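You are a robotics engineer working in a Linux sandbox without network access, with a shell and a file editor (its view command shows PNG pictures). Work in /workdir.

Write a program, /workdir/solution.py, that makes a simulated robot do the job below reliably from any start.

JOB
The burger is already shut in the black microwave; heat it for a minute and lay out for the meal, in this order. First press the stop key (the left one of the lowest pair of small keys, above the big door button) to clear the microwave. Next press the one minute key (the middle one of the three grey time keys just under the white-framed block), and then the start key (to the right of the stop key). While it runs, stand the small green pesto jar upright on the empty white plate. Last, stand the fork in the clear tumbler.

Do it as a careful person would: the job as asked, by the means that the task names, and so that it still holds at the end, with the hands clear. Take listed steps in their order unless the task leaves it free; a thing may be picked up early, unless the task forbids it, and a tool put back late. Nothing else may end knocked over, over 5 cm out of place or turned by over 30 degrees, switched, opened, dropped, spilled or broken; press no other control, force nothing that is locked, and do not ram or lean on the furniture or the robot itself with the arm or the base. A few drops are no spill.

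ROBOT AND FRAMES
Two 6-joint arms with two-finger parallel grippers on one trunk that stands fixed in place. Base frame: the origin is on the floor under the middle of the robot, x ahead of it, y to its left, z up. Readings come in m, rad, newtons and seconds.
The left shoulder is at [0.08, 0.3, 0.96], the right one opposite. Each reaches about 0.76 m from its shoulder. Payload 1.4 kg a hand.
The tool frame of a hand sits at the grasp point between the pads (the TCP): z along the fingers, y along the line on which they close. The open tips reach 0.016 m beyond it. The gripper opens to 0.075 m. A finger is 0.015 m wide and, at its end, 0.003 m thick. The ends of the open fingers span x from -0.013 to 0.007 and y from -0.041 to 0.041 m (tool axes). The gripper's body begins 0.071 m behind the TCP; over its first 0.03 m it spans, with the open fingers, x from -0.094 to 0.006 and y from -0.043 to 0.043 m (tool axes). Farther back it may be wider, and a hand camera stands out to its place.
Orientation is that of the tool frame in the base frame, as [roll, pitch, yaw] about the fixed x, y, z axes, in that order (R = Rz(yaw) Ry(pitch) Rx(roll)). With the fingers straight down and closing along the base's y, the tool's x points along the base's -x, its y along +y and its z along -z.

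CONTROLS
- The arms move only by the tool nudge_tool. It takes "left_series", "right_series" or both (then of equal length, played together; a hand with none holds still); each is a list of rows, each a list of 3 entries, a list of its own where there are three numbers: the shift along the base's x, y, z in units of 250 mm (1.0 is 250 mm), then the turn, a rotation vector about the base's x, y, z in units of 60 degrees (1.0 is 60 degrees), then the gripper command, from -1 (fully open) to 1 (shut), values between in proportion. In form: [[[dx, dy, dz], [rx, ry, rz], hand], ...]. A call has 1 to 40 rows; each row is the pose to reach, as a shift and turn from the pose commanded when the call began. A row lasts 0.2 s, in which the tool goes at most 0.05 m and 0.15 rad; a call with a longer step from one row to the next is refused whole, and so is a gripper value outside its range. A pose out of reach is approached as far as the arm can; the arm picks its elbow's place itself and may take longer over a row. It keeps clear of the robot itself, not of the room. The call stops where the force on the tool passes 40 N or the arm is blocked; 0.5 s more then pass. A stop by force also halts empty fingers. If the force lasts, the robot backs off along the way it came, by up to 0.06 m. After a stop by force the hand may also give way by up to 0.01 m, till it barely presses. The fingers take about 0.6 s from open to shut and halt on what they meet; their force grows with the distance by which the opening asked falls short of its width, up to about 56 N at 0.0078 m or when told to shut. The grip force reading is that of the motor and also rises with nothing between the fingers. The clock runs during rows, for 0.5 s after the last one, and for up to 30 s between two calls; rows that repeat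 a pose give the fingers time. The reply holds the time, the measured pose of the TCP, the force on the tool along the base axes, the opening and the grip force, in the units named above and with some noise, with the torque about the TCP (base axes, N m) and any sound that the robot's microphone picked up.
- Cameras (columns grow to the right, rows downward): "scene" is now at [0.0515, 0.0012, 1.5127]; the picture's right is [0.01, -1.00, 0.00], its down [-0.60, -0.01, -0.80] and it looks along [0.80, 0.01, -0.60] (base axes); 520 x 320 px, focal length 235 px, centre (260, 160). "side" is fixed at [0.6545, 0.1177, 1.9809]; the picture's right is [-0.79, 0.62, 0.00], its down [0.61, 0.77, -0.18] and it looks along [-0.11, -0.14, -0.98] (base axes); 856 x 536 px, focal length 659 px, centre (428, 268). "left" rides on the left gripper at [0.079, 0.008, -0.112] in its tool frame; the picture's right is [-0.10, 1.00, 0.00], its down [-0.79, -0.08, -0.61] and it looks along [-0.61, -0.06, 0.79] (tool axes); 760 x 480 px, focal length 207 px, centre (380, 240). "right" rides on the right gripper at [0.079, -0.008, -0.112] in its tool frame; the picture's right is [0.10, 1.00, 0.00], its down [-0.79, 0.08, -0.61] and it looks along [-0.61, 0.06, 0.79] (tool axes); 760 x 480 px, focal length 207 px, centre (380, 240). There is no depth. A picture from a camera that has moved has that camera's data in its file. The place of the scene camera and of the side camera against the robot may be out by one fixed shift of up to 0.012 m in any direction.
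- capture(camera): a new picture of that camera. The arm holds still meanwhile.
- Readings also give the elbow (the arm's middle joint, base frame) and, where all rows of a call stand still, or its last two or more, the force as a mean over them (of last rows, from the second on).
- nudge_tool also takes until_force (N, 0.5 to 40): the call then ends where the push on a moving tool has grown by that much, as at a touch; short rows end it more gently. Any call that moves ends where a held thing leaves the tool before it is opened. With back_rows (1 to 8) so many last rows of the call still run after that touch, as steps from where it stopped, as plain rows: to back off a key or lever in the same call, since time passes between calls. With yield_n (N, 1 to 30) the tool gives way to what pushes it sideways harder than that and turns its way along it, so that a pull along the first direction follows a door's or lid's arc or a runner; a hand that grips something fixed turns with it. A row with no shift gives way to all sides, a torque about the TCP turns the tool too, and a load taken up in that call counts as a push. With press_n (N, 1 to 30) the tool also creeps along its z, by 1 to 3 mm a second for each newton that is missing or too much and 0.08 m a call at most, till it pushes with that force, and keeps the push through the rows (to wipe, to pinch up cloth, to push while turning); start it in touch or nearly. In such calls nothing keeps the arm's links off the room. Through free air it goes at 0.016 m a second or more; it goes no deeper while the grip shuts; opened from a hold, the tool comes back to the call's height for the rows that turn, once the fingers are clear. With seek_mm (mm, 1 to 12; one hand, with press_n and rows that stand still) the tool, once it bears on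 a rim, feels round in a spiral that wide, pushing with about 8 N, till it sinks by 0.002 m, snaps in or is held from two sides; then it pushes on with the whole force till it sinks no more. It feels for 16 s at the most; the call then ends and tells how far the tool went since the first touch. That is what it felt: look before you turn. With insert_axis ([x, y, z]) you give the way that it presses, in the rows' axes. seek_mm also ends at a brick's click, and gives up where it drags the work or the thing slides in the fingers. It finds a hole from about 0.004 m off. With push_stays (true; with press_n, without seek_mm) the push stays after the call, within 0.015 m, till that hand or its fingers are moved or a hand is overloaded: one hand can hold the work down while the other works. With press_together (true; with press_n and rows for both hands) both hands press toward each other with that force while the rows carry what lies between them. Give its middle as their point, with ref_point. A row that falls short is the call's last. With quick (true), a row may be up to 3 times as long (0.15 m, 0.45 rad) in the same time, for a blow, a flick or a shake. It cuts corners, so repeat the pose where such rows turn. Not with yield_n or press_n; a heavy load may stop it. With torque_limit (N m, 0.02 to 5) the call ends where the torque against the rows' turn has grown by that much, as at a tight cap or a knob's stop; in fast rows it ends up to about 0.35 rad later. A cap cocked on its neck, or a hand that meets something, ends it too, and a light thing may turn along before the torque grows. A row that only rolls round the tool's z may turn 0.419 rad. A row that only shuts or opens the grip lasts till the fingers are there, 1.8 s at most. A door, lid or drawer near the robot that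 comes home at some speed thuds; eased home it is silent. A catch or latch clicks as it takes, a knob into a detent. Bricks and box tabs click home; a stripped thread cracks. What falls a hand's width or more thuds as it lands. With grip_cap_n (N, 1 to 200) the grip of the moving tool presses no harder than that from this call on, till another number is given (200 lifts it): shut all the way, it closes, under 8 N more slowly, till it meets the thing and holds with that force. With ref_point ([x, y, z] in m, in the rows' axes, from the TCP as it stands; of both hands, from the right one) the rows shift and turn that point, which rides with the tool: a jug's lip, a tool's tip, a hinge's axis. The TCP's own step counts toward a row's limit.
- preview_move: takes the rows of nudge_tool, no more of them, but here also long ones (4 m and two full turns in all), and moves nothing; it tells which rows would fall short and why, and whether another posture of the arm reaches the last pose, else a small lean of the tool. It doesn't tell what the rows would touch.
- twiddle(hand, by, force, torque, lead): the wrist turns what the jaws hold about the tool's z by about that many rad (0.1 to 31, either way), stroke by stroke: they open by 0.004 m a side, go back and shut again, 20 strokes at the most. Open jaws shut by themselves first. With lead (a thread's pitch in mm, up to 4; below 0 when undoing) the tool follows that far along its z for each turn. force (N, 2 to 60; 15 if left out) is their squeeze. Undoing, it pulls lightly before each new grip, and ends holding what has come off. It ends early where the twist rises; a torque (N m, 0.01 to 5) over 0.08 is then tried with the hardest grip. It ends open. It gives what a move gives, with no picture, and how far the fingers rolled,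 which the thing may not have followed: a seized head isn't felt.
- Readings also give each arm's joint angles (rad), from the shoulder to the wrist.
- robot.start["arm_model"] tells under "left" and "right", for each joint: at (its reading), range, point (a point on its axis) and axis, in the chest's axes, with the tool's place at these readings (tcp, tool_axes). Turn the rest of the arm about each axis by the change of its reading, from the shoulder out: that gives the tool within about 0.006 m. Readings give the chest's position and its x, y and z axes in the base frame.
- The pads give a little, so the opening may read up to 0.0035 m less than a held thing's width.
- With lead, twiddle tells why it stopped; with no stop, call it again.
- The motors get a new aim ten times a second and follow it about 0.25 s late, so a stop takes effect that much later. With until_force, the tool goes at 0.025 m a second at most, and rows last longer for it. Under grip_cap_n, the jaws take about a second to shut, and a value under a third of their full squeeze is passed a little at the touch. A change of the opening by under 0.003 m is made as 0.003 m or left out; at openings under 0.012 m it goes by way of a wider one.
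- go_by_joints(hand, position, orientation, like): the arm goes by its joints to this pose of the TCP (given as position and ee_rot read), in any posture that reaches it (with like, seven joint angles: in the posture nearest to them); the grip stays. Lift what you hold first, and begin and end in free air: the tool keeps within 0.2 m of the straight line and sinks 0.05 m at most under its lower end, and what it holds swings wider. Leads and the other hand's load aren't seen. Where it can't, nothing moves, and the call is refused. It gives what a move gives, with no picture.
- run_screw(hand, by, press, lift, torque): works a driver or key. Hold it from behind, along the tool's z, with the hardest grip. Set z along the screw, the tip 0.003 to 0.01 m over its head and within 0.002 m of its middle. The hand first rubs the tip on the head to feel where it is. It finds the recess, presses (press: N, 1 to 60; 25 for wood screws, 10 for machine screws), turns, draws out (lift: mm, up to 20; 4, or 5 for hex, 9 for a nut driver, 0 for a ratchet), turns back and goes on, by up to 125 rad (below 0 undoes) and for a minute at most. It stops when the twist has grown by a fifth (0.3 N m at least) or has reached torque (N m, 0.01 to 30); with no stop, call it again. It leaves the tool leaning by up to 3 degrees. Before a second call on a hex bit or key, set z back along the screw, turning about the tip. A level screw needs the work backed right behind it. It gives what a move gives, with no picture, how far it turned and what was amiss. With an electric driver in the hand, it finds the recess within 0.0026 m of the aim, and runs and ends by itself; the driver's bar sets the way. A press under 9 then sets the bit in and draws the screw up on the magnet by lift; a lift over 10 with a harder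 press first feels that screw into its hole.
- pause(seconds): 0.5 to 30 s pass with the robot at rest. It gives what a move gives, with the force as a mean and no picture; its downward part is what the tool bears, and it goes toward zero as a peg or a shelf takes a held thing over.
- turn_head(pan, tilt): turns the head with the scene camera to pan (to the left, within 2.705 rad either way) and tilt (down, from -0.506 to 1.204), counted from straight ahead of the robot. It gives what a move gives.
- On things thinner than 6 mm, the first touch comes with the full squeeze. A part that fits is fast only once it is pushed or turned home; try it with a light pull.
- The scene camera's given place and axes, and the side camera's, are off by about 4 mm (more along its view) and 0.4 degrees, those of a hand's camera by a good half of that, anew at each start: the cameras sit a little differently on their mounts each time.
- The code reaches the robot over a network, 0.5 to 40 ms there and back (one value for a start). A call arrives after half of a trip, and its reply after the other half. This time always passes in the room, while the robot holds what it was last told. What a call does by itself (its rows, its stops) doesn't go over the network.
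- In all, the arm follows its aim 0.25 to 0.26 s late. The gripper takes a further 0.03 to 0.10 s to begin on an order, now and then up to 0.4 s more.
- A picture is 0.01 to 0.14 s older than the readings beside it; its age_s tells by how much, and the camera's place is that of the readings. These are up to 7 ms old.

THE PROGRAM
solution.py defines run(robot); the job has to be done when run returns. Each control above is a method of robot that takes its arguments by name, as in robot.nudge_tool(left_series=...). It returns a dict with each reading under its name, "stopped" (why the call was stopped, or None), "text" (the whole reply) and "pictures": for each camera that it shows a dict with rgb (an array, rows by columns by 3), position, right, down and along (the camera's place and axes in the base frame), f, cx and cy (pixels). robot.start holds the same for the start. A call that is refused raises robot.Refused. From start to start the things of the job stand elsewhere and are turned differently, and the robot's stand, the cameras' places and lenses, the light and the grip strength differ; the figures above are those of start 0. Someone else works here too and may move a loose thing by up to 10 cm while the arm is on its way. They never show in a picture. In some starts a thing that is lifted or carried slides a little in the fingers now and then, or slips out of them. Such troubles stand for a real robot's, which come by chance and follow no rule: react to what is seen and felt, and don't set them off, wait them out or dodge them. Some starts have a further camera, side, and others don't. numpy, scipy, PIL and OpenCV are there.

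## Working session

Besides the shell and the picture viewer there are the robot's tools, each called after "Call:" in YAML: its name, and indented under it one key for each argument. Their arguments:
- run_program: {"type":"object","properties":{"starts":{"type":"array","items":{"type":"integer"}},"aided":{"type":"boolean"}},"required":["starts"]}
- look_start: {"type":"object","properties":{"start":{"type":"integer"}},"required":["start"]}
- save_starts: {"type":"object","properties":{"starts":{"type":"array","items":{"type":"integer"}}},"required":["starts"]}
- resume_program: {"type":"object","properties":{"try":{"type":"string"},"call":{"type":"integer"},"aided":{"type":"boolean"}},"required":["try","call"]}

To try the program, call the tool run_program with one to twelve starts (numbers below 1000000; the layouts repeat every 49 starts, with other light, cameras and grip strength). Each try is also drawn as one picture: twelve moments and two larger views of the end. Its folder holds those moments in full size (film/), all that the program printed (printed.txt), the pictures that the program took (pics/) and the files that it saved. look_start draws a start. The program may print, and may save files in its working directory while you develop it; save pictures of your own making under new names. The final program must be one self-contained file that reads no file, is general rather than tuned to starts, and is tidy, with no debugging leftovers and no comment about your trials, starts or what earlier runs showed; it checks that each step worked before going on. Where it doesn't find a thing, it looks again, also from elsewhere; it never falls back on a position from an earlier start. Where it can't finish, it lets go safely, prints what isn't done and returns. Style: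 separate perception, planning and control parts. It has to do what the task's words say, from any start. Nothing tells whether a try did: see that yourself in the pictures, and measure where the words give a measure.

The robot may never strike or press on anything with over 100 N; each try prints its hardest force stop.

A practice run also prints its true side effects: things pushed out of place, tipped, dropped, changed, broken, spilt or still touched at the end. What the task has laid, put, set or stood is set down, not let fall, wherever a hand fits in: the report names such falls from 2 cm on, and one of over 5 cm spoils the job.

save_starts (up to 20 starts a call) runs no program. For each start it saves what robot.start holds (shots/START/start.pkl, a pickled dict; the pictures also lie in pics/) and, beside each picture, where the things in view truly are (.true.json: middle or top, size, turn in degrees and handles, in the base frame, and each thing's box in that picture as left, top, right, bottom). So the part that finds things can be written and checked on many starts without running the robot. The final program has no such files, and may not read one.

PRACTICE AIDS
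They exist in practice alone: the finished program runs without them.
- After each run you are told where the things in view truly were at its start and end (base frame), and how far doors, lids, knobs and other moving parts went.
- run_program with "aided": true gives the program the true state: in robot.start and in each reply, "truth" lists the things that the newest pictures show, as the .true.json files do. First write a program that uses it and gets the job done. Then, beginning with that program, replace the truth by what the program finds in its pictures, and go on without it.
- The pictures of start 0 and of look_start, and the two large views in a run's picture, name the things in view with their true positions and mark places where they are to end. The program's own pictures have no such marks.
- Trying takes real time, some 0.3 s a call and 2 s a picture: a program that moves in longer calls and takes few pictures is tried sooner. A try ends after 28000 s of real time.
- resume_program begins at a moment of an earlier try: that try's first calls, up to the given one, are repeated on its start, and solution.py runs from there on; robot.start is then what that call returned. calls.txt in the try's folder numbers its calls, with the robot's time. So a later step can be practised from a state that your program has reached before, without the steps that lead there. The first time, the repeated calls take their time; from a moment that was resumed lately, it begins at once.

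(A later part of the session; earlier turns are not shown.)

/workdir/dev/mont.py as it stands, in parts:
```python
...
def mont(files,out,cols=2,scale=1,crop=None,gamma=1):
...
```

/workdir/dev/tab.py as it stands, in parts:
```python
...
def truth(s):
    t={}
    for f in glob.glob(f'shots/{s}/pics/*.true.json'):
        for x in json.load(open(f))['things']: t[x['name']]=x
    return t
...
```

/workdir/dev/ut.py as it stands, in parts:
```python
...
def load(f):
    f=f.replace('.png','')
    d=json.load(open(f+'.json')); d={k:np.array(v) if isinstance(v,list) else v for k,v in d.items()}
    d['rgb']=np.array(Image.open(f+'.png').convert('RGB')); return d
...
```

View /workdir/m1.png

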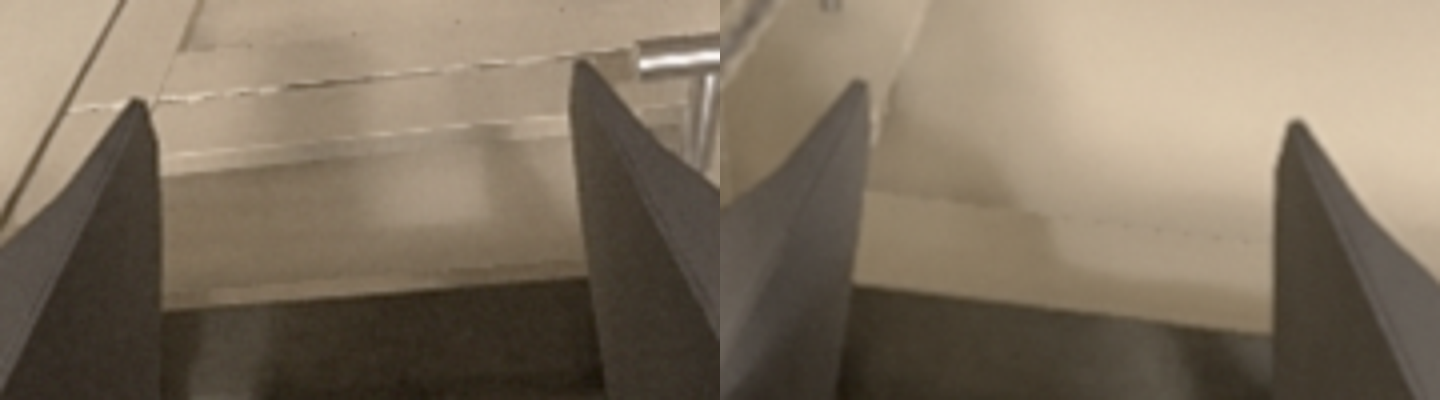

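```bash
cd /workdir; ls; ls dev; cat dev/core.py; cat dev/vis.py; cat dev/panel.py
```

```text
dev
m1.png
m2.png
pics
runs
shots
solution.py
start0
base.py
core.py
kin.py
mont.py
panel.py
panelmean.npy
t_panel.py
tab.py
ut.py
vis.py
import numpy as np, pickle, time, cv2
from scipy.spatial.transform import Rotation, Slerp
np.set_printoptions(precision=3,suppress=True,linewidth=170)
UP=np.array([0,0,1.])
def turn(v): return Rotation.from_rotvec(v).as_matrix()
def turn_between(a,b): return Rotation.from_matrix(b@np.swapaxes(a,-1,-2)).as_rotvec()
def tool(yaw,pitch,roll=0):
    return Rotation.from_euler('ZYZ',[yaw,90+pitch,roll],degrees=True).as_matrix()
class Kin:
    J=[0,1,3,4,5,6]
    def __init__(s,start,hand):
        m=start['arm_model'][hand];J=s.J
        s.at=np.array(m['at'])[J]; s.rng=np.array(m['range'])[J]
        c=np.array(start['chest position'])
        s.pt=np.array(m['point'])[J]+c; s.ax=np.array(m['axis'])[J]; s.ax/=np.linalg.norm(s.ax,axis=1)[:,None]
        s.tcp=np.array(m['tcp'])+c; s.R=Rotation.from_matrix(np.array(m['tool_axes']).T).as_matrix()
    def fk(s,q):
        q=np.atleast_2d(q);n=len(q)
        R=np.tile(np.eye(3),(n,1,1));t=np.zeros((n,3));P=[];A=[]
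        for i in range(6):
            P.append(R@s.pt[i]+t);A.append(R@s.ax[i])
            R=R@turn(np.outer(q[:,i]-s.at[i],s.ax[i]))
            t=P[-1]-R@s.pt[i]
        return R@s.tcp+t,R@s.R,np.stack(P,1),np.stack(A,1)
    def ik(s,p,R):
        p=np.atleast_2d(p);R=np.broadcast_to(R,(len(p),3,3))
        q=np.tile([0,.3,1.6,.3,1.57,0],(len(p),1))
        for it in range(30):
            a,B,P,A=s.fk(q)
            e=np.c_[p-a,0.2*turn_between(B,R)]
            Jt=np.concatenate([np.cross(A,a[:,None]-P),0.2*A],2)
            d=np.linalg.solve(Jt@Jt.transpose(0,2,1)+1e-4*np.eye(6),Jt@e[...,None])[...,0]
            q=np.clip(q+d/np.maximum(1,np.abs(d).max(1,keepdims=True)/.5),s.rng[:,0],s.rng[:,1])
        return q,(np.linalg.norm(e,axis=1)<1e-3)&(q[:,2]>.4)
    def heading(s,p): return np.degrees(np.arctan2(p[1]-s.pt[0][1],p[0]-s.pt[0][0]))
class B:
    def __init__(s,robot):
        s.r=robot; s.last=robot.start; s.log=[]; s.calls=[]
        s.k={h:Kin(s.base(robot),h) for h in ('left','right')}
        s.g={h:-1 for h in s.k}
        s.cmd={h:s.pose(h) for h in s.k}
    def base(s,robot): return robot.start
    def pose(s,h):
        return np.array(s.last[h+'_position']),Rotation.from_euler('xyz',s.last[h+'_ee_rot']).as_matrix()
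    def line(s,h,p,R=None,step=0.045):
        p0,R0=s.cmd[h]; R=R0 if R is None else R; p=np.array(p)
        w=turn_between(R0,R); n=int(max(1,np.ceil(np.linalg.norm(p-p0)/step),np.ceil(np.linalg.norm(w)/.14)))
        return [(p0+(p-p0)*t,turn(w*t)@R0) for t in np.arange(1,n+1)/n]
    def swing(s,h,p,R):
        k=s.k[h]; q,ok=k.ik([s.cmd[h][0],p],np.array([s.cmd[h][1],R]))
        if not ok[1]: print('UNREACHABLE',h,p)
        for n in range(1,60):
            P,Rs=k.fk(np.linspace(q[0],q[1],n+1))[:2]; P[0],Rs[0]=s.cmd[h]
            if np.linalg.norm(np.diff(P,axis=0),axis=1).max()<.048 and np.linalg.norm(turn_between(Rs[:-1],Rs[1:]),axis=1).max()<.145: break
        return list(zip(P[1:],Rs[1:]))
    def play(s,tag='',hold=0,kw={},**paths):
        n=max(map(len,paths.values()))+hold; a={}
        for h,P in paths.items():
            P=P+[P[-1]]*(n-len(P)); p0,R0=s.cmd[h]
            a[h+'_series']=[[list((p-p0)/.25),list(turn_between(R0,R)/np.radians(60)),s.g[h]] for p,R in P]
            s.cmd[h]=P[-1]
        s.last=s.r.nudge_tool(**a,**kw)
        extra=[l for l in s.last['text'].split('\n') if not l.startswith(('left_','right_','chest','head','clock','right joints','left joints'))]
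        for h in paths:
            a,A=s.pose(h); p,R=s.cmd[h]
            print('%.1f'%s.last['clock'],tag,h,a,'err',((a-p)*1000).round(1),np.degrees(turn_between(R,A)).round(1),'F',s.last[h+'_wrist_force'],'w',s.last[h+'_gripper_width'],s.last[h+'_grasp_force'],s.last['stopped'],extra)
            if s.last['stopped']: s.cmd[h]=s.pose(h)
        return s.last
    def cap(s,c,tag=''):
        r=s.r.capture(camera=c); s.log.append(dict(tag=tag,cam=c,pic=r['pictures'][c],truth=r.get('truth'),last={k:v for k,v in s.last.items() if k not in('pictures','truth')})); return r
    def save(s): pickle.dump(s.log,open('log.pkl','wb'))
import cv2
import numpy as np
from scipy.optimize import least_squares
from scipy.spatial.transform import Rotation
UP = np.array([0.0, 0.0, 1.0])
def turn(v): return Rotation.from_rotvec(v).as_matrix()

class View:
    """One picture with its pinhole camera."""
    def __init__(self, picture):
        self.rgb = np.asarray(picture["rgb"], np.float32)
        self.grey = self.rgb.mean(axis=2)
        self.position = np.array(picture["position"], float)
        self.axes = np.array([picture["right"], picture["down"], picture["along"]], float)
        self.focal = float(picture["f"])
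        self.centre = np.array([picture["cx"], picture["cy"]]) - 0.5

    def project(self, points):
        local = (points - self.position) @ self.axes.T
        return local[..., :2] / np.maximum(local[..., 2:], 1e-3) * self.focal + self.centre

    def ray(self, pixels):
        flat = (np.asarray(pixels, float) - self.centre) / self.focal
        return flat @ self.axes[:2] + self.axes[2]

    def at_height(self, pixels, z):
        ray = self.ray(pixels)
        return self.position + ray * (z - self.position[2]) / ray[..., 2:]

    def sample(self, image, points):
        pixels = self.project(points).astype(np.float32)
        return cv2.remap(image, pixels, None, cv2.INTER_LINEAR, borderMode=cv2.BORDER_REPLICATE)
from vis import *
from dataclasses import dataclass
# The microwave's panel as boxes (left, top, right, bottom, shade), in mm from the one minute key.
PANEL_BOXES = [
    (-31.8, -97.3, 31.6, -69.6, 65), (-24.4, -92.4, 24, -73.8, 28),                      # display
    (-31.6, -62.6, 32, -47, 65), (-24, -58, -12, -51.4, 90), (12, -58, 27, -51.4, 90),   # thaw keys
    (-31.7, -41.7, 32, -11.6, 180), (-30.1, -40.1, 30.4, -13.2, 32),                     # white frame
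    (-31, -27.4, 31, -25.8, 150), (-10, -28, 10, -25.2, 100),
    (-27, -36.4, -13, -33, 90), (-5, -38, 6, -31, 75), (16, -38, 25, -31, 75),
    (-28, -22.5, -12, -15, 75), (-5, -22.5, 5, -15, 75), (16, -22.5, 26, -15, 75),
    (-31.6, -8, 31.6, 21.8, 65), (-26.5, -3, -15, 0.8, 100), (-4.5, -3, 5, 0.8, 100),    # time and power keys
    (15.5, -3, 27, 0.8, 100), (-11.5, 12.5, 12, 16.5, 100),
    (-32.4, 26.6, 31, 56.6, 65), (-26.5, 47.4, -6.5, 51, 95), (7.5, 47.4, 26.5, 51, 95),
    (-32.4, 62.2, -8.4, 77.4, 160), (-30.8, 63.8, -10, 75.8, 35), (-25, 65.4, -15.6, 74.2, 75),   # stop
    (7.2, 61.8, 31.2, 77, 160), (8.8, 63.4, 29.5, 75.2, 35), (12, 65, 26, 73.8, 75),              # start
    (16, 81.8, 30.5, 92.2, 85)]
PANEL_SPAN = (-40, -106, 40, 98)
PANEL_PATCHES = [(u, v) for u in (-20, 20) for v in (-88, -68, -46, -27, -8, 24, 52, 72)]

@dataclass
class Panel:
    origin: np.ndarray
    axes: np.ndarray
    score: float = 0.0
    def point(self, u, v, depth=0.0):
        return self.origin + np.stack(np.broadcast_arrays(u, v, depth), -1) @ self.axes / 1000

def upright_panel(origin, yaw):
    c, s = np.cos(yaw), np.sin(yaw)
    return Panel(origin, np.array([[s, -c, 0], [0, 0, -1], [c, s, 0]]))

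def panel_grid(step, pad=0):
    left, top, right, bottom = PANEL_SPAN
    return np.meshgrid(np.arange(left - pad, right + pad + 1e-6, step), np.arange(top - pad, bottom + pad + 1e-6, step))

def even_contrast(image, fine, coarse):
    detail = cv2.GaussianBlur(image, (0, 0), fine) - cv2.GaussianBlur(image, (0, 0), coarse)
    return detail / np.sqrt(cv2.GaussianBlur(detail ** 2, (0, 0), 2 * coarse) + 9)

def panel_drawing(step):
    u, v = panel_grid(step)
    drawing = np.full(u.shape, 20, np.float32)
    for left, top, right, bottom, shade in PANEL_BOXES:
        inside = np.clip(np.minimum(u - left, right - u) / step + 0.5, 0, 1) * np.clip(np.minimum(v - top, bottom - v) / step + 0.5, 0, 1)
        drawing += (shade - drawing) * inside
    return drawing

def peak(scores):
    row, column = np.unravel_index(scores.argmax(), scores.shape)
    place = np.array([column, row], float)
    if 0 < row < scores.shape[0] - 1 and 0 < column < scores.shape[1] - 1:
        for axis, (a, b, c) in enumerate((scores[row, column - 1:column + 2], scores[row - 1:row + 2, column])):
            place[axis] += (a - c) / (2 * (a - 2 * b + c) - 1e-9)
    return place, float(scores[row, column])

def search_panel(view, guesses, pad, step=2.0):
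    drawing = even_contrast(panel_drawing(step), 1, 4)
    grey = cv2.GaussianBlur(view.grey, (0, 0), 0.6)
    found = []
    for guess in guesses:
        face = even_contrast(view.sample(grey, guess.point(*panel_grid(step, pad))), 1, 4)
        place, score = peak(cv2.matchTemplate(face, drawing, cv2.TM_CCOEFF_NORMED))
        found.append(Panel(guess.point(*(place * step - pad)), guess.axes, score))
    return max(found, key=lambda panel: panel.score)

def refine_panel(view, panel, step=0.5):
    drawing = even_contrast(panel_drawing(step), 2, 10)
    half = int(16 / step)
    for pad in (6, 3, 2):
        face = even_contrast(view.sample(view.grey, panel.point(*panel_grid(step, pad))), 1.5, 10)
        slack = int(pad / step)
        places, pixels, scores = [], [], []
        for u, v in PANEL_PATCHES:
            x, y = int((u - PANEL_SPAN[0]) / step), int((v - PANEL_SPAN[1]) / step)
            place, score = peak(cv2.matchTemplate(face[y - half:y + half + 2 * slack, x - half:x + half + 2 * slack],
                                                  drawing[y - half:y + half, x - half:x + half], cv2.TM_CCOEFF_NORMED))
            places.append((u, v))
            pixels.append(view.project(panel.point(*(place * step - pad + (u, v)))))
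            scores.append(score)
        places, pixels = np.array(places).T, np.array(pixels)
        weights = np.clip(np.array(scores) - 0.35, 0, 0.4) / 0.4
        def moved(x):
            return Panel(panel.origin + x[:3] / 1000, panel.axes @ turn(x[3:] / 100).T)
        def misfit(x):
            errors = (view.project(moved(x).point(*places)) - pixels) * weights[:, None]
            return np.r_[errors.ravel(), 0.01 * x]
        fit = least_squares(misfit, np.zeros(6), loss="cauchy", f_scale=0.7, x_scale=1.0)
        panel = moved(fit.x)
        close = np.linalg.norm(view.project(panel.point(*places)) - pixels, axis=1) < 1.5
        panel.score = float(np.mean(weights * close))
    return panel
```

```bash
cd /workdir; cat dev/tab.py dev/ut.py dev/mont.py dev/t_panel.py; sed -n '/^def run/,$p' solution.py; ls runs
```

```text
import json,pickle,glob,numpy as np
def truth(s):
    t={}
    for f in glob.glob(f'shots/{s}/pics/*.true.json'):
        for x in json.load(open(f))['things']: t[x['name']]=x
    return t
if __name__=='__main__':
  for s in range(25,60):
    d=pickle.load(open(f'shots/{s}/start.pkl','rb'))
    t=truth(s)
    f=lambda n:'%.3f %6.3f'%tuple(t[n]['centre'][:2]) if n in t else 'none'
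    k=t.get('stop key') or t.get('start key') or t.get('one min key')
    print(s,k and (k['name'],k['centre'],'%.0f'%np.degrees(np.arctan2(k['axis'][1],k['axis'][0]))),'| jar',f('green pesto jar'),'| pl',f('side plate'),'| tu',f('tumbler'),'| fk',f('fork'),t['fork']['yaw'],'side' in d['pictures'], d['pictures']['scene']['f'],d['pictures']['scene']['position'],d['pictures']['left']['f'])
import json,cv2,numpy as np,pickle,glob
from PIL import Image
from scipy.spatial.transform import Rotation as Rot
np.set_printoptions(precision=4,suppress=True,linewidth=160)
def load(f):
    f=f.replace('.png','')
    d=json.load(open(f+'.json')); d={k:np.array(v) if isinstance(v,list) else v for k,v in d.items()}
    d['rgb']=np.array(Image.open(f+'.png').convert('RGB')); return d
def proj(c,P):
    q=(P-c['position'])@np.array([c['right'],c['down'],c['along']]).T
    return q[...,:2]/q[...,2:]*c['f']+[c['cx'],c['cy']]
def rect(c,o,U,V,ur,vr,res):
    u,v=np.meshgrid(np.arange(*ur,res),np.arange(*vr,res))
    p=proj(c,o+u[...,None]*U+v[...,None]*V).astype(np.float32)-0.5
    return cv2.remap(c['rgb'],p[...,0],p[...,1],cv2.INTER_CUBIC)
import sys
from PIL import Image
def mont(files,out,cols=2,scale=1,crop=None,gamma=1):
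    ims=[Image.open(f).convert('RGB') if isinstance(f,str) else Image.fromarray(f) for f in files]
    if crop: ims=[i.crop(crop) for i in ims]
    if gamma!=1: ims=[i.point(lambda v:255*(v/255)**gamma) for i in ims]
    ims=[i.resize((int(i.width*scale),int(i.height*scale)),Image.BICUBIC) for i in ims]
    w=max(i.width for i in ims);h=max(i.height for i in ims)
    W=Image.new('RGB',(w*cols,h*((len(ims)+cols-1)//cols)))
    for k,i in enumerate(ims): W.paste(i,(w*(k%cols),h*(k//cols)))
    W.save(out)
from ut import *
from panel import *
import time
acc=[]
o=np.array([0.796,-0.308,1.046])
for r,x in [('005',x) for x in ['015','055','068','073','087','092','105','108']]+[('004',x) for x in ['024','027','040','051','054']]:
    v=View(load(f'../runs/{r}_start0/pics/{x}_right')); t=time.time()
    p=search_panel(v,[upright_panel(o,np.radians(-16.2))],20); s0=p.score
    p=refine_panel(v,p); p=refine_panel(v,p)
    print(x,'%.2f %.2f'%(s0,p.score),(p.origin-o)*1000,np.degrees(Rot.from_matrix(p.axes.T@upright_panel(o,np.radians(-16.2)).axes).as_rotvec()).round(1),'%.2f'%(time.time()-t))
    U,V=np.meshgrid(np.arange(-45+.2,45,.4),np.arange(-110+.2,105,.4))
    acc.append(v.sample(v.rgb,p.point(U,V)))
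M=np.median(acc,0).astype(np.uint8); np.save('panelmean.npy',M)
big=cv2.resize((255*(M/255)**0.6).astype(np.uint8),None,fx=2,fy=2,interpolation=cv2.INTER_CUBIC)
for v in range(-110,105,10):
    y=int((v+110)*5); cv2.line(big,(0,y),(40,y),(255,255,0)); cv2.putText(big,str(v),(0,y-2),0,.4,(255,255,0))
for u in range(-40,45,10):
    x=int((u+45)*5); cv2.line(big,(x,0),(x,40),(255,255,0)); cv2.putText(big,str(u),(x+2,12),0,.4,(255,255,0))
Image.fromarray(big).save('../m1.png')
g=M.mean(2)
def edges(p,o0):
    d=np.gradient(cv2.GaussianBlur(p[None].astype(np.float32),(0,0),.8)[0]); out=[]
    for i in range(1,len(d)-1):
        if abs(d[i])>2.5 and abs(d[i])>=abs(d[i-1]) and abs(d[i])>abs(d[i+1]): out.append('%.1f%s'%((i+.5)*.4+o0,'+' if d[i]>0 else '-'))
    return ' '.join(out)
col=lambda a,b:g[:,int((a+45)/.4):int((b+45)/.4)].mean(1)
row=lambda a,b:g[int((a+110)/.4):int((b+110)/.4)].mean(0)
print('v@-27',edges(col(-29,-25),-110)); print('v@-20',edges(col(-22,-14),-110)); print('v@20',edges(col(14,24),-110))
for v in (-95,-75,-50,-40,-5,20,29,55,65): print('u@',v,edges(row(v-1,v+1),-45))
def run(robot):
    b=B(robot); T={}
    def upd(r):
        for x in r['truth']: T[x['name']]=x
    upd(robot.start)
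    b.play(**{h:b.line(h,np.r_[b.cmd[h][0][:2],max(1.025,b.cmd[h][0][2])]) for h in b.k})
    b.g['right']=1
    b.play('park',left=b.swing('left',[.16,.58,1.15],tool(70,40)),right=b.swing('right',[.36,-.3,1.18],tool(0,25)))
    robot.turn_head(pan=0,tilt=0.8)
    upd(b.cap('scene','survey')); upd(b.cap('right','park'))
    robot.turn_head(pan=0.4,tilt=0.85)
    upd(b.cap('scene','surveyL'))
    robot.turn_head(pan=-0.4,tilt=0.55)
    upd(b.cap('scene','surveyR'))
    robot.turn_head(pan=0,tilt=0.8)
    n=np.array([.96,-.28,0]); u=np.array([-.28,-.96,0])
    if 'one min key' in T: o=np.array(T['one min key']['handles'][0])
    else: o=np.array(T['pasta bag']['centre'])+[.082,.101,.084]
    R=tool(-32,20,95); tip=.016*R[:,2]; h='right'
    b.play('look',right=b.swing(h,o-.13*n+.04*UP-tip,R),hold=1); b.cap(h,'panel far')
    b.play('look',right=b.line(h,o-.03*n-.008*UP-tip,R),hold=1); b.cap(h,'panel min')
    b.play('look',right=b.line(h,o-.03*n+.0187*u-.075*UP-tip,R),hold=1); b.cap(h,'panel start');b.cap('scene','panel start')
    b.play('look',right=b.line(h,o-.04*n+.04*UP-tip,R))
    jar=np.r_[T['green pesto jar']['centre'][:2],.95]; R=tool(b.k[h].heading(jar),35); back=-R[:,2]
    b.g[h]=-1
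    b.play('jar',right=b.swing(h,jar+.1*back+.1*UP,R))
    b.play('jar',right=b.line(h,jar+.11*back,R),hold=1); b.cap(h,'jar far')
    b.play('jar',right=b.line(h,jar+.06*back,R),hold=1); b.cap(h,'jar near'); b.cap('scene','jar near')
    b.play('jar',right=b.line(h,jar+.12*back+.06*UP,R))
    tu=np.array(T['tumbler']['centre']); a=np.degrees(np.arctan2(tu[1]+.3,tu[0]-.06)); d=np.array([np.cos(np.radians(a)),np.sin(np.radians(a)),0])
    b.play('watch',right=b.swing(h,np.r_[tu[:2],1.1]-.22*d,tool(a,45)),hold=1); b.cap(h,'tumbler watch')
    b.play('park',right=b.swing('right',[.36,-.3,1.18],tool(0,25)))
    h='left'; k=b.k[h]
    b.g[h]=0
    b.play('lsurvey',left=b.swing(h,[.36,.27,1.1],tool(-6,65)),hold=1); b.cap(h,'left survey')
    f=np.array(T['fork']['centre']); fy=T['fork']['yaw']; hd=k.heading(f); roll=(hd-fy+90)%180-90
    for pitch in range(85,40,-5):
        R=tool(hd,pitch,roll); p=np.r_[f[:2],1.025]
        if k.ik(p,R)[1][0]: break
    b.play('hover',left=b.swing(h,p,R),hold=1); b.cap(h,'fork hover')
    R=tool(k.heading(tu),45); p=np.r_[tu[:2],1.0]-.11*R[:,2]
    b.play('hover',left=b.line(h,b.cmd[h][0]+[-.03,0,.02]))
    b.play('tumbler',left=b.swing(h,p,R),hold=1); b.cap(h,'tumbler left')
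    R=tool(k.heading(tu),20); p=np.r_[tu[:2],1.14]
    b.play('tumbler',left=b.swing(h,p,R),hold=1); b.cap('scene','over tumbler')
    b.save()
004_start0
005_start0
006_start1
006_start18
006_start33
006_start4
```

View /workdir/start0/pics/000_scene.png

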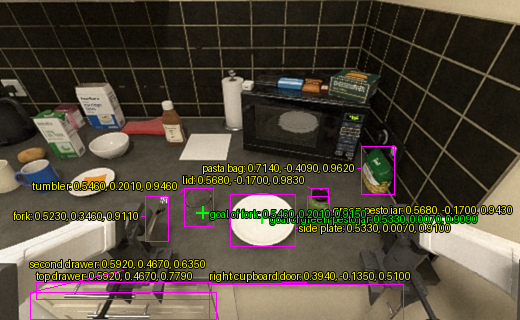

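```bash
cd /workdir/dev; cat > t1.py <<'E'
from ut import *
from mont import mont
ims=[]
for s in (1,4,18,33):
    L=pickle.load(open(f'../runs/006_start{s}/log.pkl','rb'))
    ims.append([l for l in L if l['tag']=='survey'][0]['pic']['rgb'])
mont(ims,'../m1.png',2,1.8)
E
python t1.py; cd ..; python - <<'E'
import sys; sys.path.insert(0,'dev')
from tab import truth
import numpy as np
for s in range(49):
    t=truth(s)
    f=lambda n:'%.3f %6.3f'%tuple(t[n]['centre'][:2]) if n in t else 'none        '
    print(s,'jar',f('green pesto jar'),'| pl',f('side plate'),'| tu',f('tumbler'),'| fk',f('fork'),t['fork']['yaw'])
print(truth(0))
E
```

```text
0 jar 0.568 -0.170 | pl 0.533  0.007 | tu 0.546  0.201 | fk 0.523  0.346 0.0
1 jar 0.505 -0.189 | pl 0.490 -0.005 | tu 0.497  0.311 | fk 0.579  0.196 -165.0
2 jar 0.467 -0.176 | pl 0.585  0.017 | tu 0.590  0.210 | fk 0.442  0.192 -19.0
3 jar 0.415 -0.231 | pl 0.461 -0.024 | tu 0.609  0.206 | fk 0.445  0.298 -132.0
4 jar 0.503 -0.165 | pl 0.488  0.024 | tu 0.534  0.310 | fk 0.347  0.259 102.0
5 jar 0.535 -0.206 | pl 0.584  0.013 | tu 0.590  0.240 | fk 0.465  0.367 -30.0
6 jar 0.431 -0.316 | pl 0.493 -0.098 | tu 0.538  0.214 | fk 0.415  0.197 116.0
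7 jar 0.560 -0.264 | pl 0.529 -0.100 | tu 0.519  0.111 | fk 0.413  0.224 109.0
8 jar 0.516 -0.209 | pl 0.588  0.017 | tu 0.608  0.206 | fk 0.484  0.286 82.0
9 jar 0.532 -0.276 | pl 0.454  0.018 | tu 0.600  0.264 | fk 0.478  0.294 -74.0
10 jar 0.453 -0.212 | pl 0.507  0.004 | tu 0.592  0.337 | fk 0.397  0.286 -114.0
11 jar 0.496 -0.171 | pl 0.527  0.065 | tu 0.610  0.258 | fk 0.451  0.300 33.0
12 jar 0.589 -0.247 | pl 0.547  0.031 | tu 0.603  0.234 | fk 0.501  0.301 81.0
13 jar 0.510 -0.339 | pl 0.494 -0.020 | tu 0.535  0.250 | fk 0.357  0.273 -114.0
14 jar 0.524 -0.254 | pl 0.531 -0.042 | tu 0.586  0.267 | fk 0.442  0.207 -117.0
15 jar 0.450 -0.123 | pl 0.583  0.045 | tu 0.590  0.210 | fk 0.543  0.292 -172.0
16 jar 0.363 -0.269 | pl 0.542 -0.049 | tu 0.534  0.206 | fk 0.399  0.193 -80.0
17 jar 0.389 -0.248 | pl 0.414 -0.083 | tu 0.517  0.221 | fk 0.406  0.140 -71.0
18 jar 0.599 -0.292 | pl 0.452 -0.055 | tu 0.590  0.110 | fk 0.465  0.192 112.0
19 jar 0.537 -0.274 | pl 0.594 -0.110 | tu 0.555  0.203 | fk 0.465  0.323 86.0
20 jar 0.388 -0.120 | pl 0.511  0.048 | tu 0.444  0.298 | fk 0.345  0.216 -105.0
21 jar 0.463 -0.228 | pl 0.457  0.001 | tu 0.540  0.210 | fk 0.477  0.339 -12.0
22 jar 0.475 -0.273 | pl 0.532 -0.083 | tu 0.590  0.110 | fk 0.433  0.118 137.0
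23 jar 0.510 -0.206 | pl 0.455  0.039 | tu 0.587  0.326 | fk 0.466  0.225 175.0
24 jar 0.416 -0.208 | pl 0.518 -0.015 | tu 0.590  0.160 | fk 0.409  0.225 104.0
25 jar 0.538 -0.308 | pl 0.464 -0.069 | tu 0.559  0.230 | fk 0.386  0.216 101.0
26 jar 0.578 -0.245 | pl 0.608 -0.087 | tu 0.529  0.112 | fk 0.369  0.275 83.0
27 jar 0.501 -0.237 | pl 0.483 -0.014 | tu 0.597  0.227 | fk 0.494  0.286 -108.0
28 jar 0.592 -0.200 | pl 0.466 -0.002 | tu 0.543  0.164 | fk 0.464  0.356 152.0
29 jar 0.497 -0.361 | pl 0.541 -0.172 | tu 0.534  0.117 | fk 0.450  0.247 158.0
30 jar 0.366 -0.180 | pl 0.554 -0.078 | tu 0.536  0.291 | fk 0.324  0.077 90.0
31 jar 0.595 -0.153 | pl 0.560  0.045 | tu 0.604  0.219 | fk 0.446  0.359 118.0
32 jar 0.508 -0.289 | pl 0.445 -0.101 | tu 0.523  0.096 | fk 0.331  0.172 -82.0
33 jar 0.554 -0.357 | pl 0.517 -0.120 | tu 0.553  0.182 | fk 0.361  0.217 104.0
34 jar 0.401 -0.198 | pl 0.473  0.029 | tu 0.590  0.210 | fk 0.480  0.329 -31.0
35 jar 0.384 -0.317 | pl 0.397 -0.154 | tu 0.540  0.110 | fk 0.452  0.147 76.0
36 jar 0.590 -0.265 | pl 0.472  0.023 | tu 0.591  0.223 | fk 0.426  0.257 152.0
37 jar 0.599 -0.202 | pl 0.486  0.021 | tu 0.608  0.281 | fk 0.487  0.282 111.0
38 jar 0.524 -0.289 | pl 0.472 -0.004 | tu 0.590  0.210 | fk 0.433  0.295 134.0
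39 jar 0.553 -0.180 | pl 0.468  0.022 | tu 0.593  0.308 | fk 0.448  0.362 48.0
40 jar 0.586 -0.152 | pl 0.570  0.030 | tu 0.482  0.200 | fk 0.517  0.335 156.0
41 jar 0.411 -0.229 | pl 0.526  0.000 | tu 0.559  0.302 | fk 0.513  0.199 -173.0
42 jar 0.550 -0.175 | pl 0.472 -0.012 | tu 0.499  0.196 | fk 0.358  0.215 53.0
43 jar 0.561 -0.274 | pl 0.542  0.026 | tu 0.600  0.209 | fk 0.454  0.343 51.0
44 jar 0.510 -0.185 | pl 0.460  0.041 | tu 0.590  0.210 | fk 0.551  0.313 169.0
45 jar 0.475 -0.190 | pl 0.580  0.016 | tu 0.586  0.229 | fk 0.482  0.282 -76.0
46 jar 0.528 -0.259 | pl 0.511  0.029 | tu 0.591  0.230 | fk 0.456  0.338 -175.0
47 jar 0.585 -0.225 | pl 0.480  0.013 | tu 0.531  0.209 | fk 0.516  0.315 -15.0
48 jar 0.522 -0.018 | pl 0.601  0.141 | tu 0.592  0.302 | fk 0.388  0.246 114.0
{'stop key': {'name': 'stop key', 'centre': [0.804, -0.289, 0.976], 'handles': [[0.802, -0.289, 0.976]], 'moves': 'slides', 'axis': [0.96, -0.28, 0.0], 'now': -0.0, 'shut_open': [0.0, 0.001], 'box': [114, 448, 133, 459]}, 'one min key': {'name': 'one min key', 'centre': [0.798, -0.309, 1.046], 'handles': [[0.796, -0.308, 1.046]], 'moves': 'slides', 'axis': [0.96, -0.28, 0.0], 'now': -0.0, 'shut_open': [0.0, 0.001]}, 'start key': {'name': 'start key', 'centre': [0.793, -0.327, 0.977], 'handles': [[0.791, -0.327, 0.977]], 'moves': 'slides', 'axis': [0.96, -0.28, 0.0], 'now': -0.0, 'shut_open': [0.0, 0.001], 'box': [93, 447, 112, 458]}, 'green pesto jar': {'name': 'green pesto jar', 'centre': [0.568, -0.17, 0.943], 'size': [0.06, 0.06, 0.086], 'yaw': 44.0, 'tilt': 0, 'foot_top_z': [0.9, 0.986], 'box': [25, 370, 125, 442]}, 'side plate': {'name': 'side plate', 'centre': [0.533, 0.007, 0.91], 'size': [0.2, 0.197, 0.02], 'yaw': 175.0, 'tilt': 0, 'foot_top_z': [0.9, 0.92], 'box': [87, 352, 259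, 404]}, 'fork': {'name': 'fork', 'centre': [0.523, 0.346, 0.911], 'size': [0.195, 0.025, 0.022], 'yaw': 0.0, 'tilt': 0, 'foot_top_z': [0.9, 0.922], 'handles': [[0.496, 0.346, 0.907]]}, 'tumbler': {'name': 'tumbler', 'centre': [0.546, 0.201, 0.946], 'size': [0.08, 0.078, 0.092], 'yaw': -136.0, 'tilt': 0, 'foot_top_z': [0.9, 0.992], 'box': [268, 399, 319, 471]}, 'lid': {'name': 'lid', 'centre': [0.568, -0.17, 0.983], 'size': [0.051, 0.051, 0.013], 'yaw': 44.0, 'tilt': 0, 'foot_top_z': [0.976, 0.989], 'box': [9, 438, 74, 456]}, 'top drawer': {'name': 'top drawer', 'centre': [0.592, 0.467, 0.779], 'handles': [[0.347, 0.467, 0.797]], 'moves': 'slides', 'axis': [-1.0, 0.0, 0.0], 'now': 0.0, 'shut_open': [0.0, 0.475], 'box': [277, 187, 760, 262]}, 'right cupboard door': {'name': 'right cupboard door', 'centre': [0.394, -0.135, 0.51], 'handles': [[0.347, -0.397, 0.747]], 'moves': 'turns', 'axis': [0.0, 0.0, -1.0], 'pivot': [0.385, 0.165, 0.509], 'now': 0.0, 'shut_open': [0.0, 108.0], 'box': [0, 126, 352, 274]}, 'second drawer': {'name': 'second drawer', 'centre': [0.592, 0.467, 0.635], 'handles': [[0.347, 0.467, 0.653]], 'moves': 'slides', 'axis': [-1.0, 0.0, 0.0], 'now': 0.0, 'shut_open': [0.0, 0.475], 'box': [306, 147, 733, 211]}, 'pasta bag': {'name': 'pasta bag', 'centre': [0.714, -0.409, 0.962], 'size': [0.125, 0.068, 0.125], 'yaw': -180.0, 'tilt': 0, 'foot_top_z': [0.9, 1.025], 'box': [0, 390, 82, 480]}}
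```

View /workdir/m1.png

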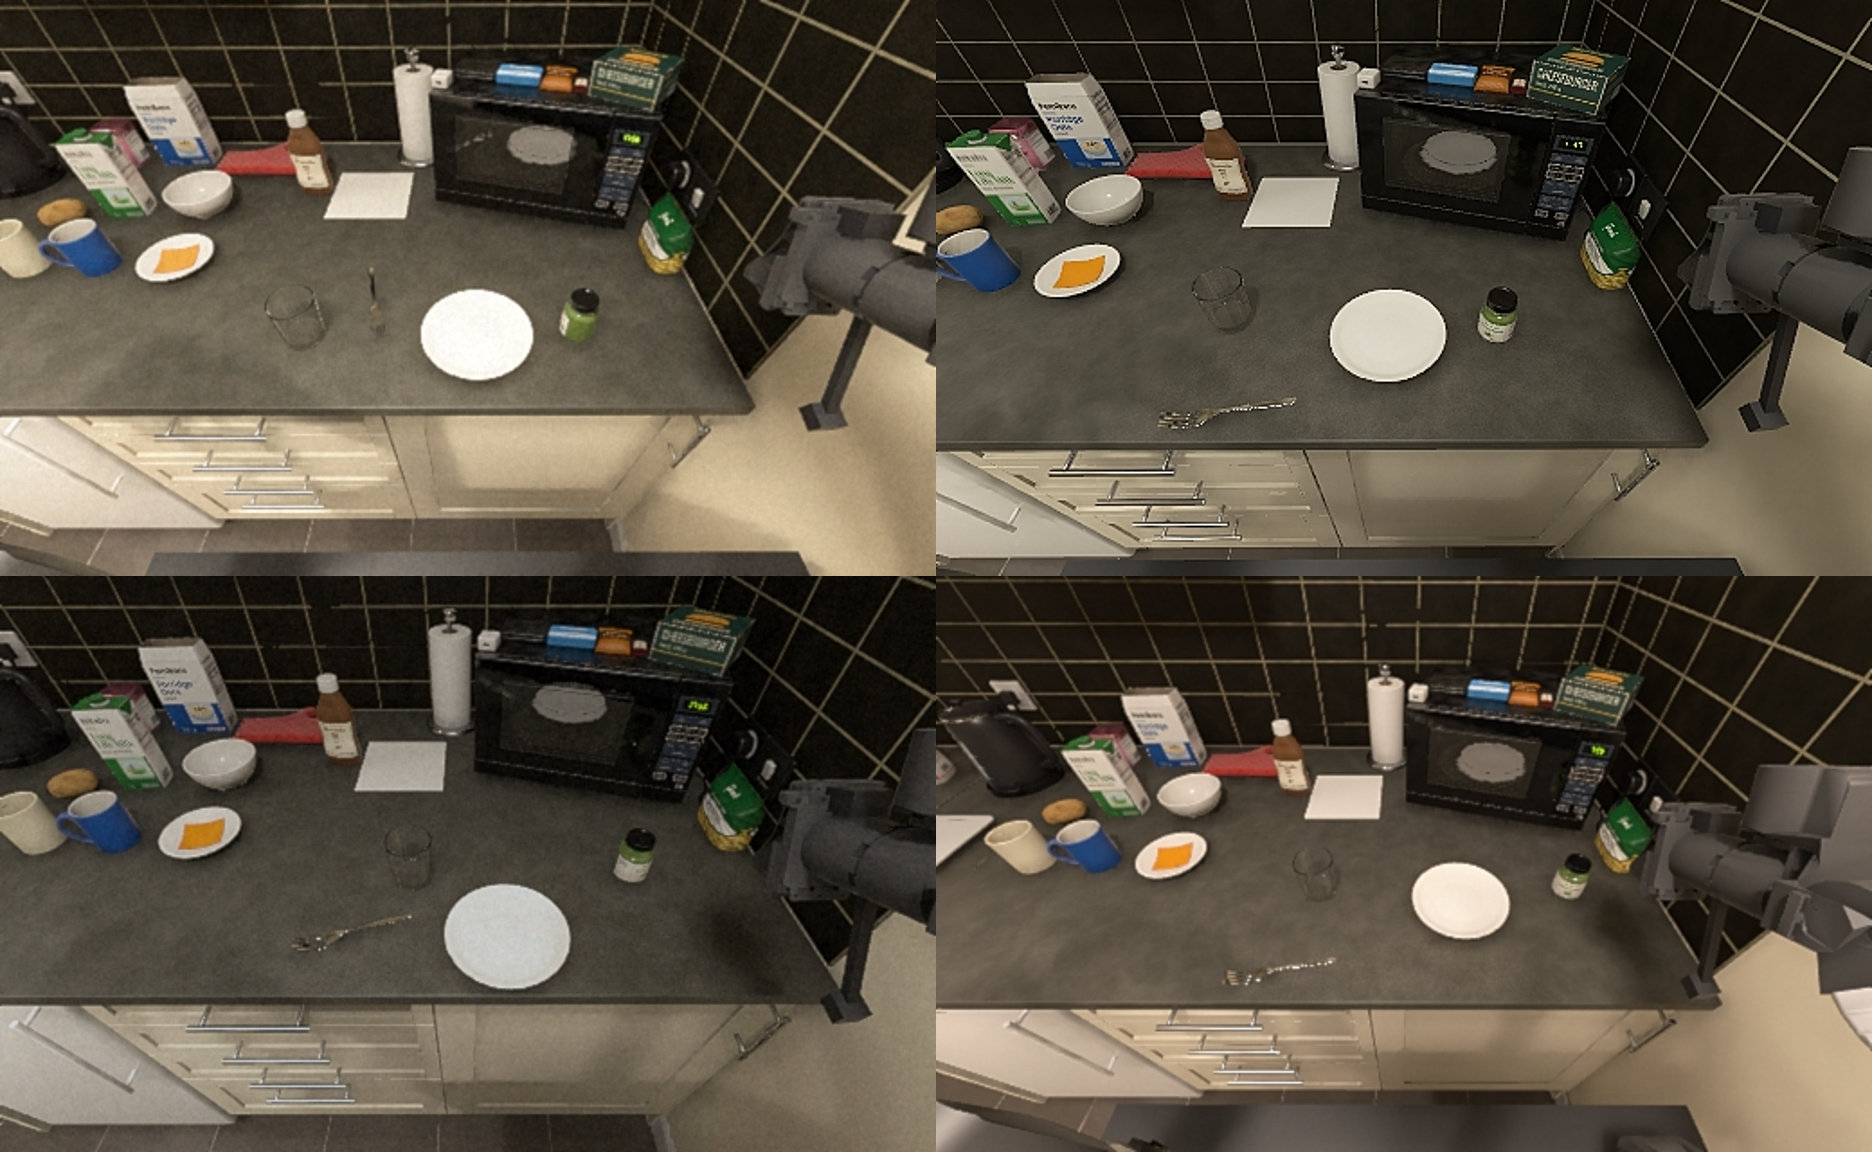

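```bash
cd /workdir/dev; cat > t1.py <<'E'
from ut import *
from mont import mont
ims=[]
for s in (1,18):
    L=pickle.load(open(f'../runs/006_start{s}/log.pkl','rb'))
    for tag,cam in [('jar far','right'),('jar near','right'),('left survey','left'),('fork hover','left'),('tumbler left','left'),('tumbler watch','right')]:
        ims.append([l for l in L if l['tag']==tag and l['cam']==cam][0]['pic']['rgb'])
mont(ims,'../m1.png',3,0.85)
E
python t1.py
```

```text
(no output)
```

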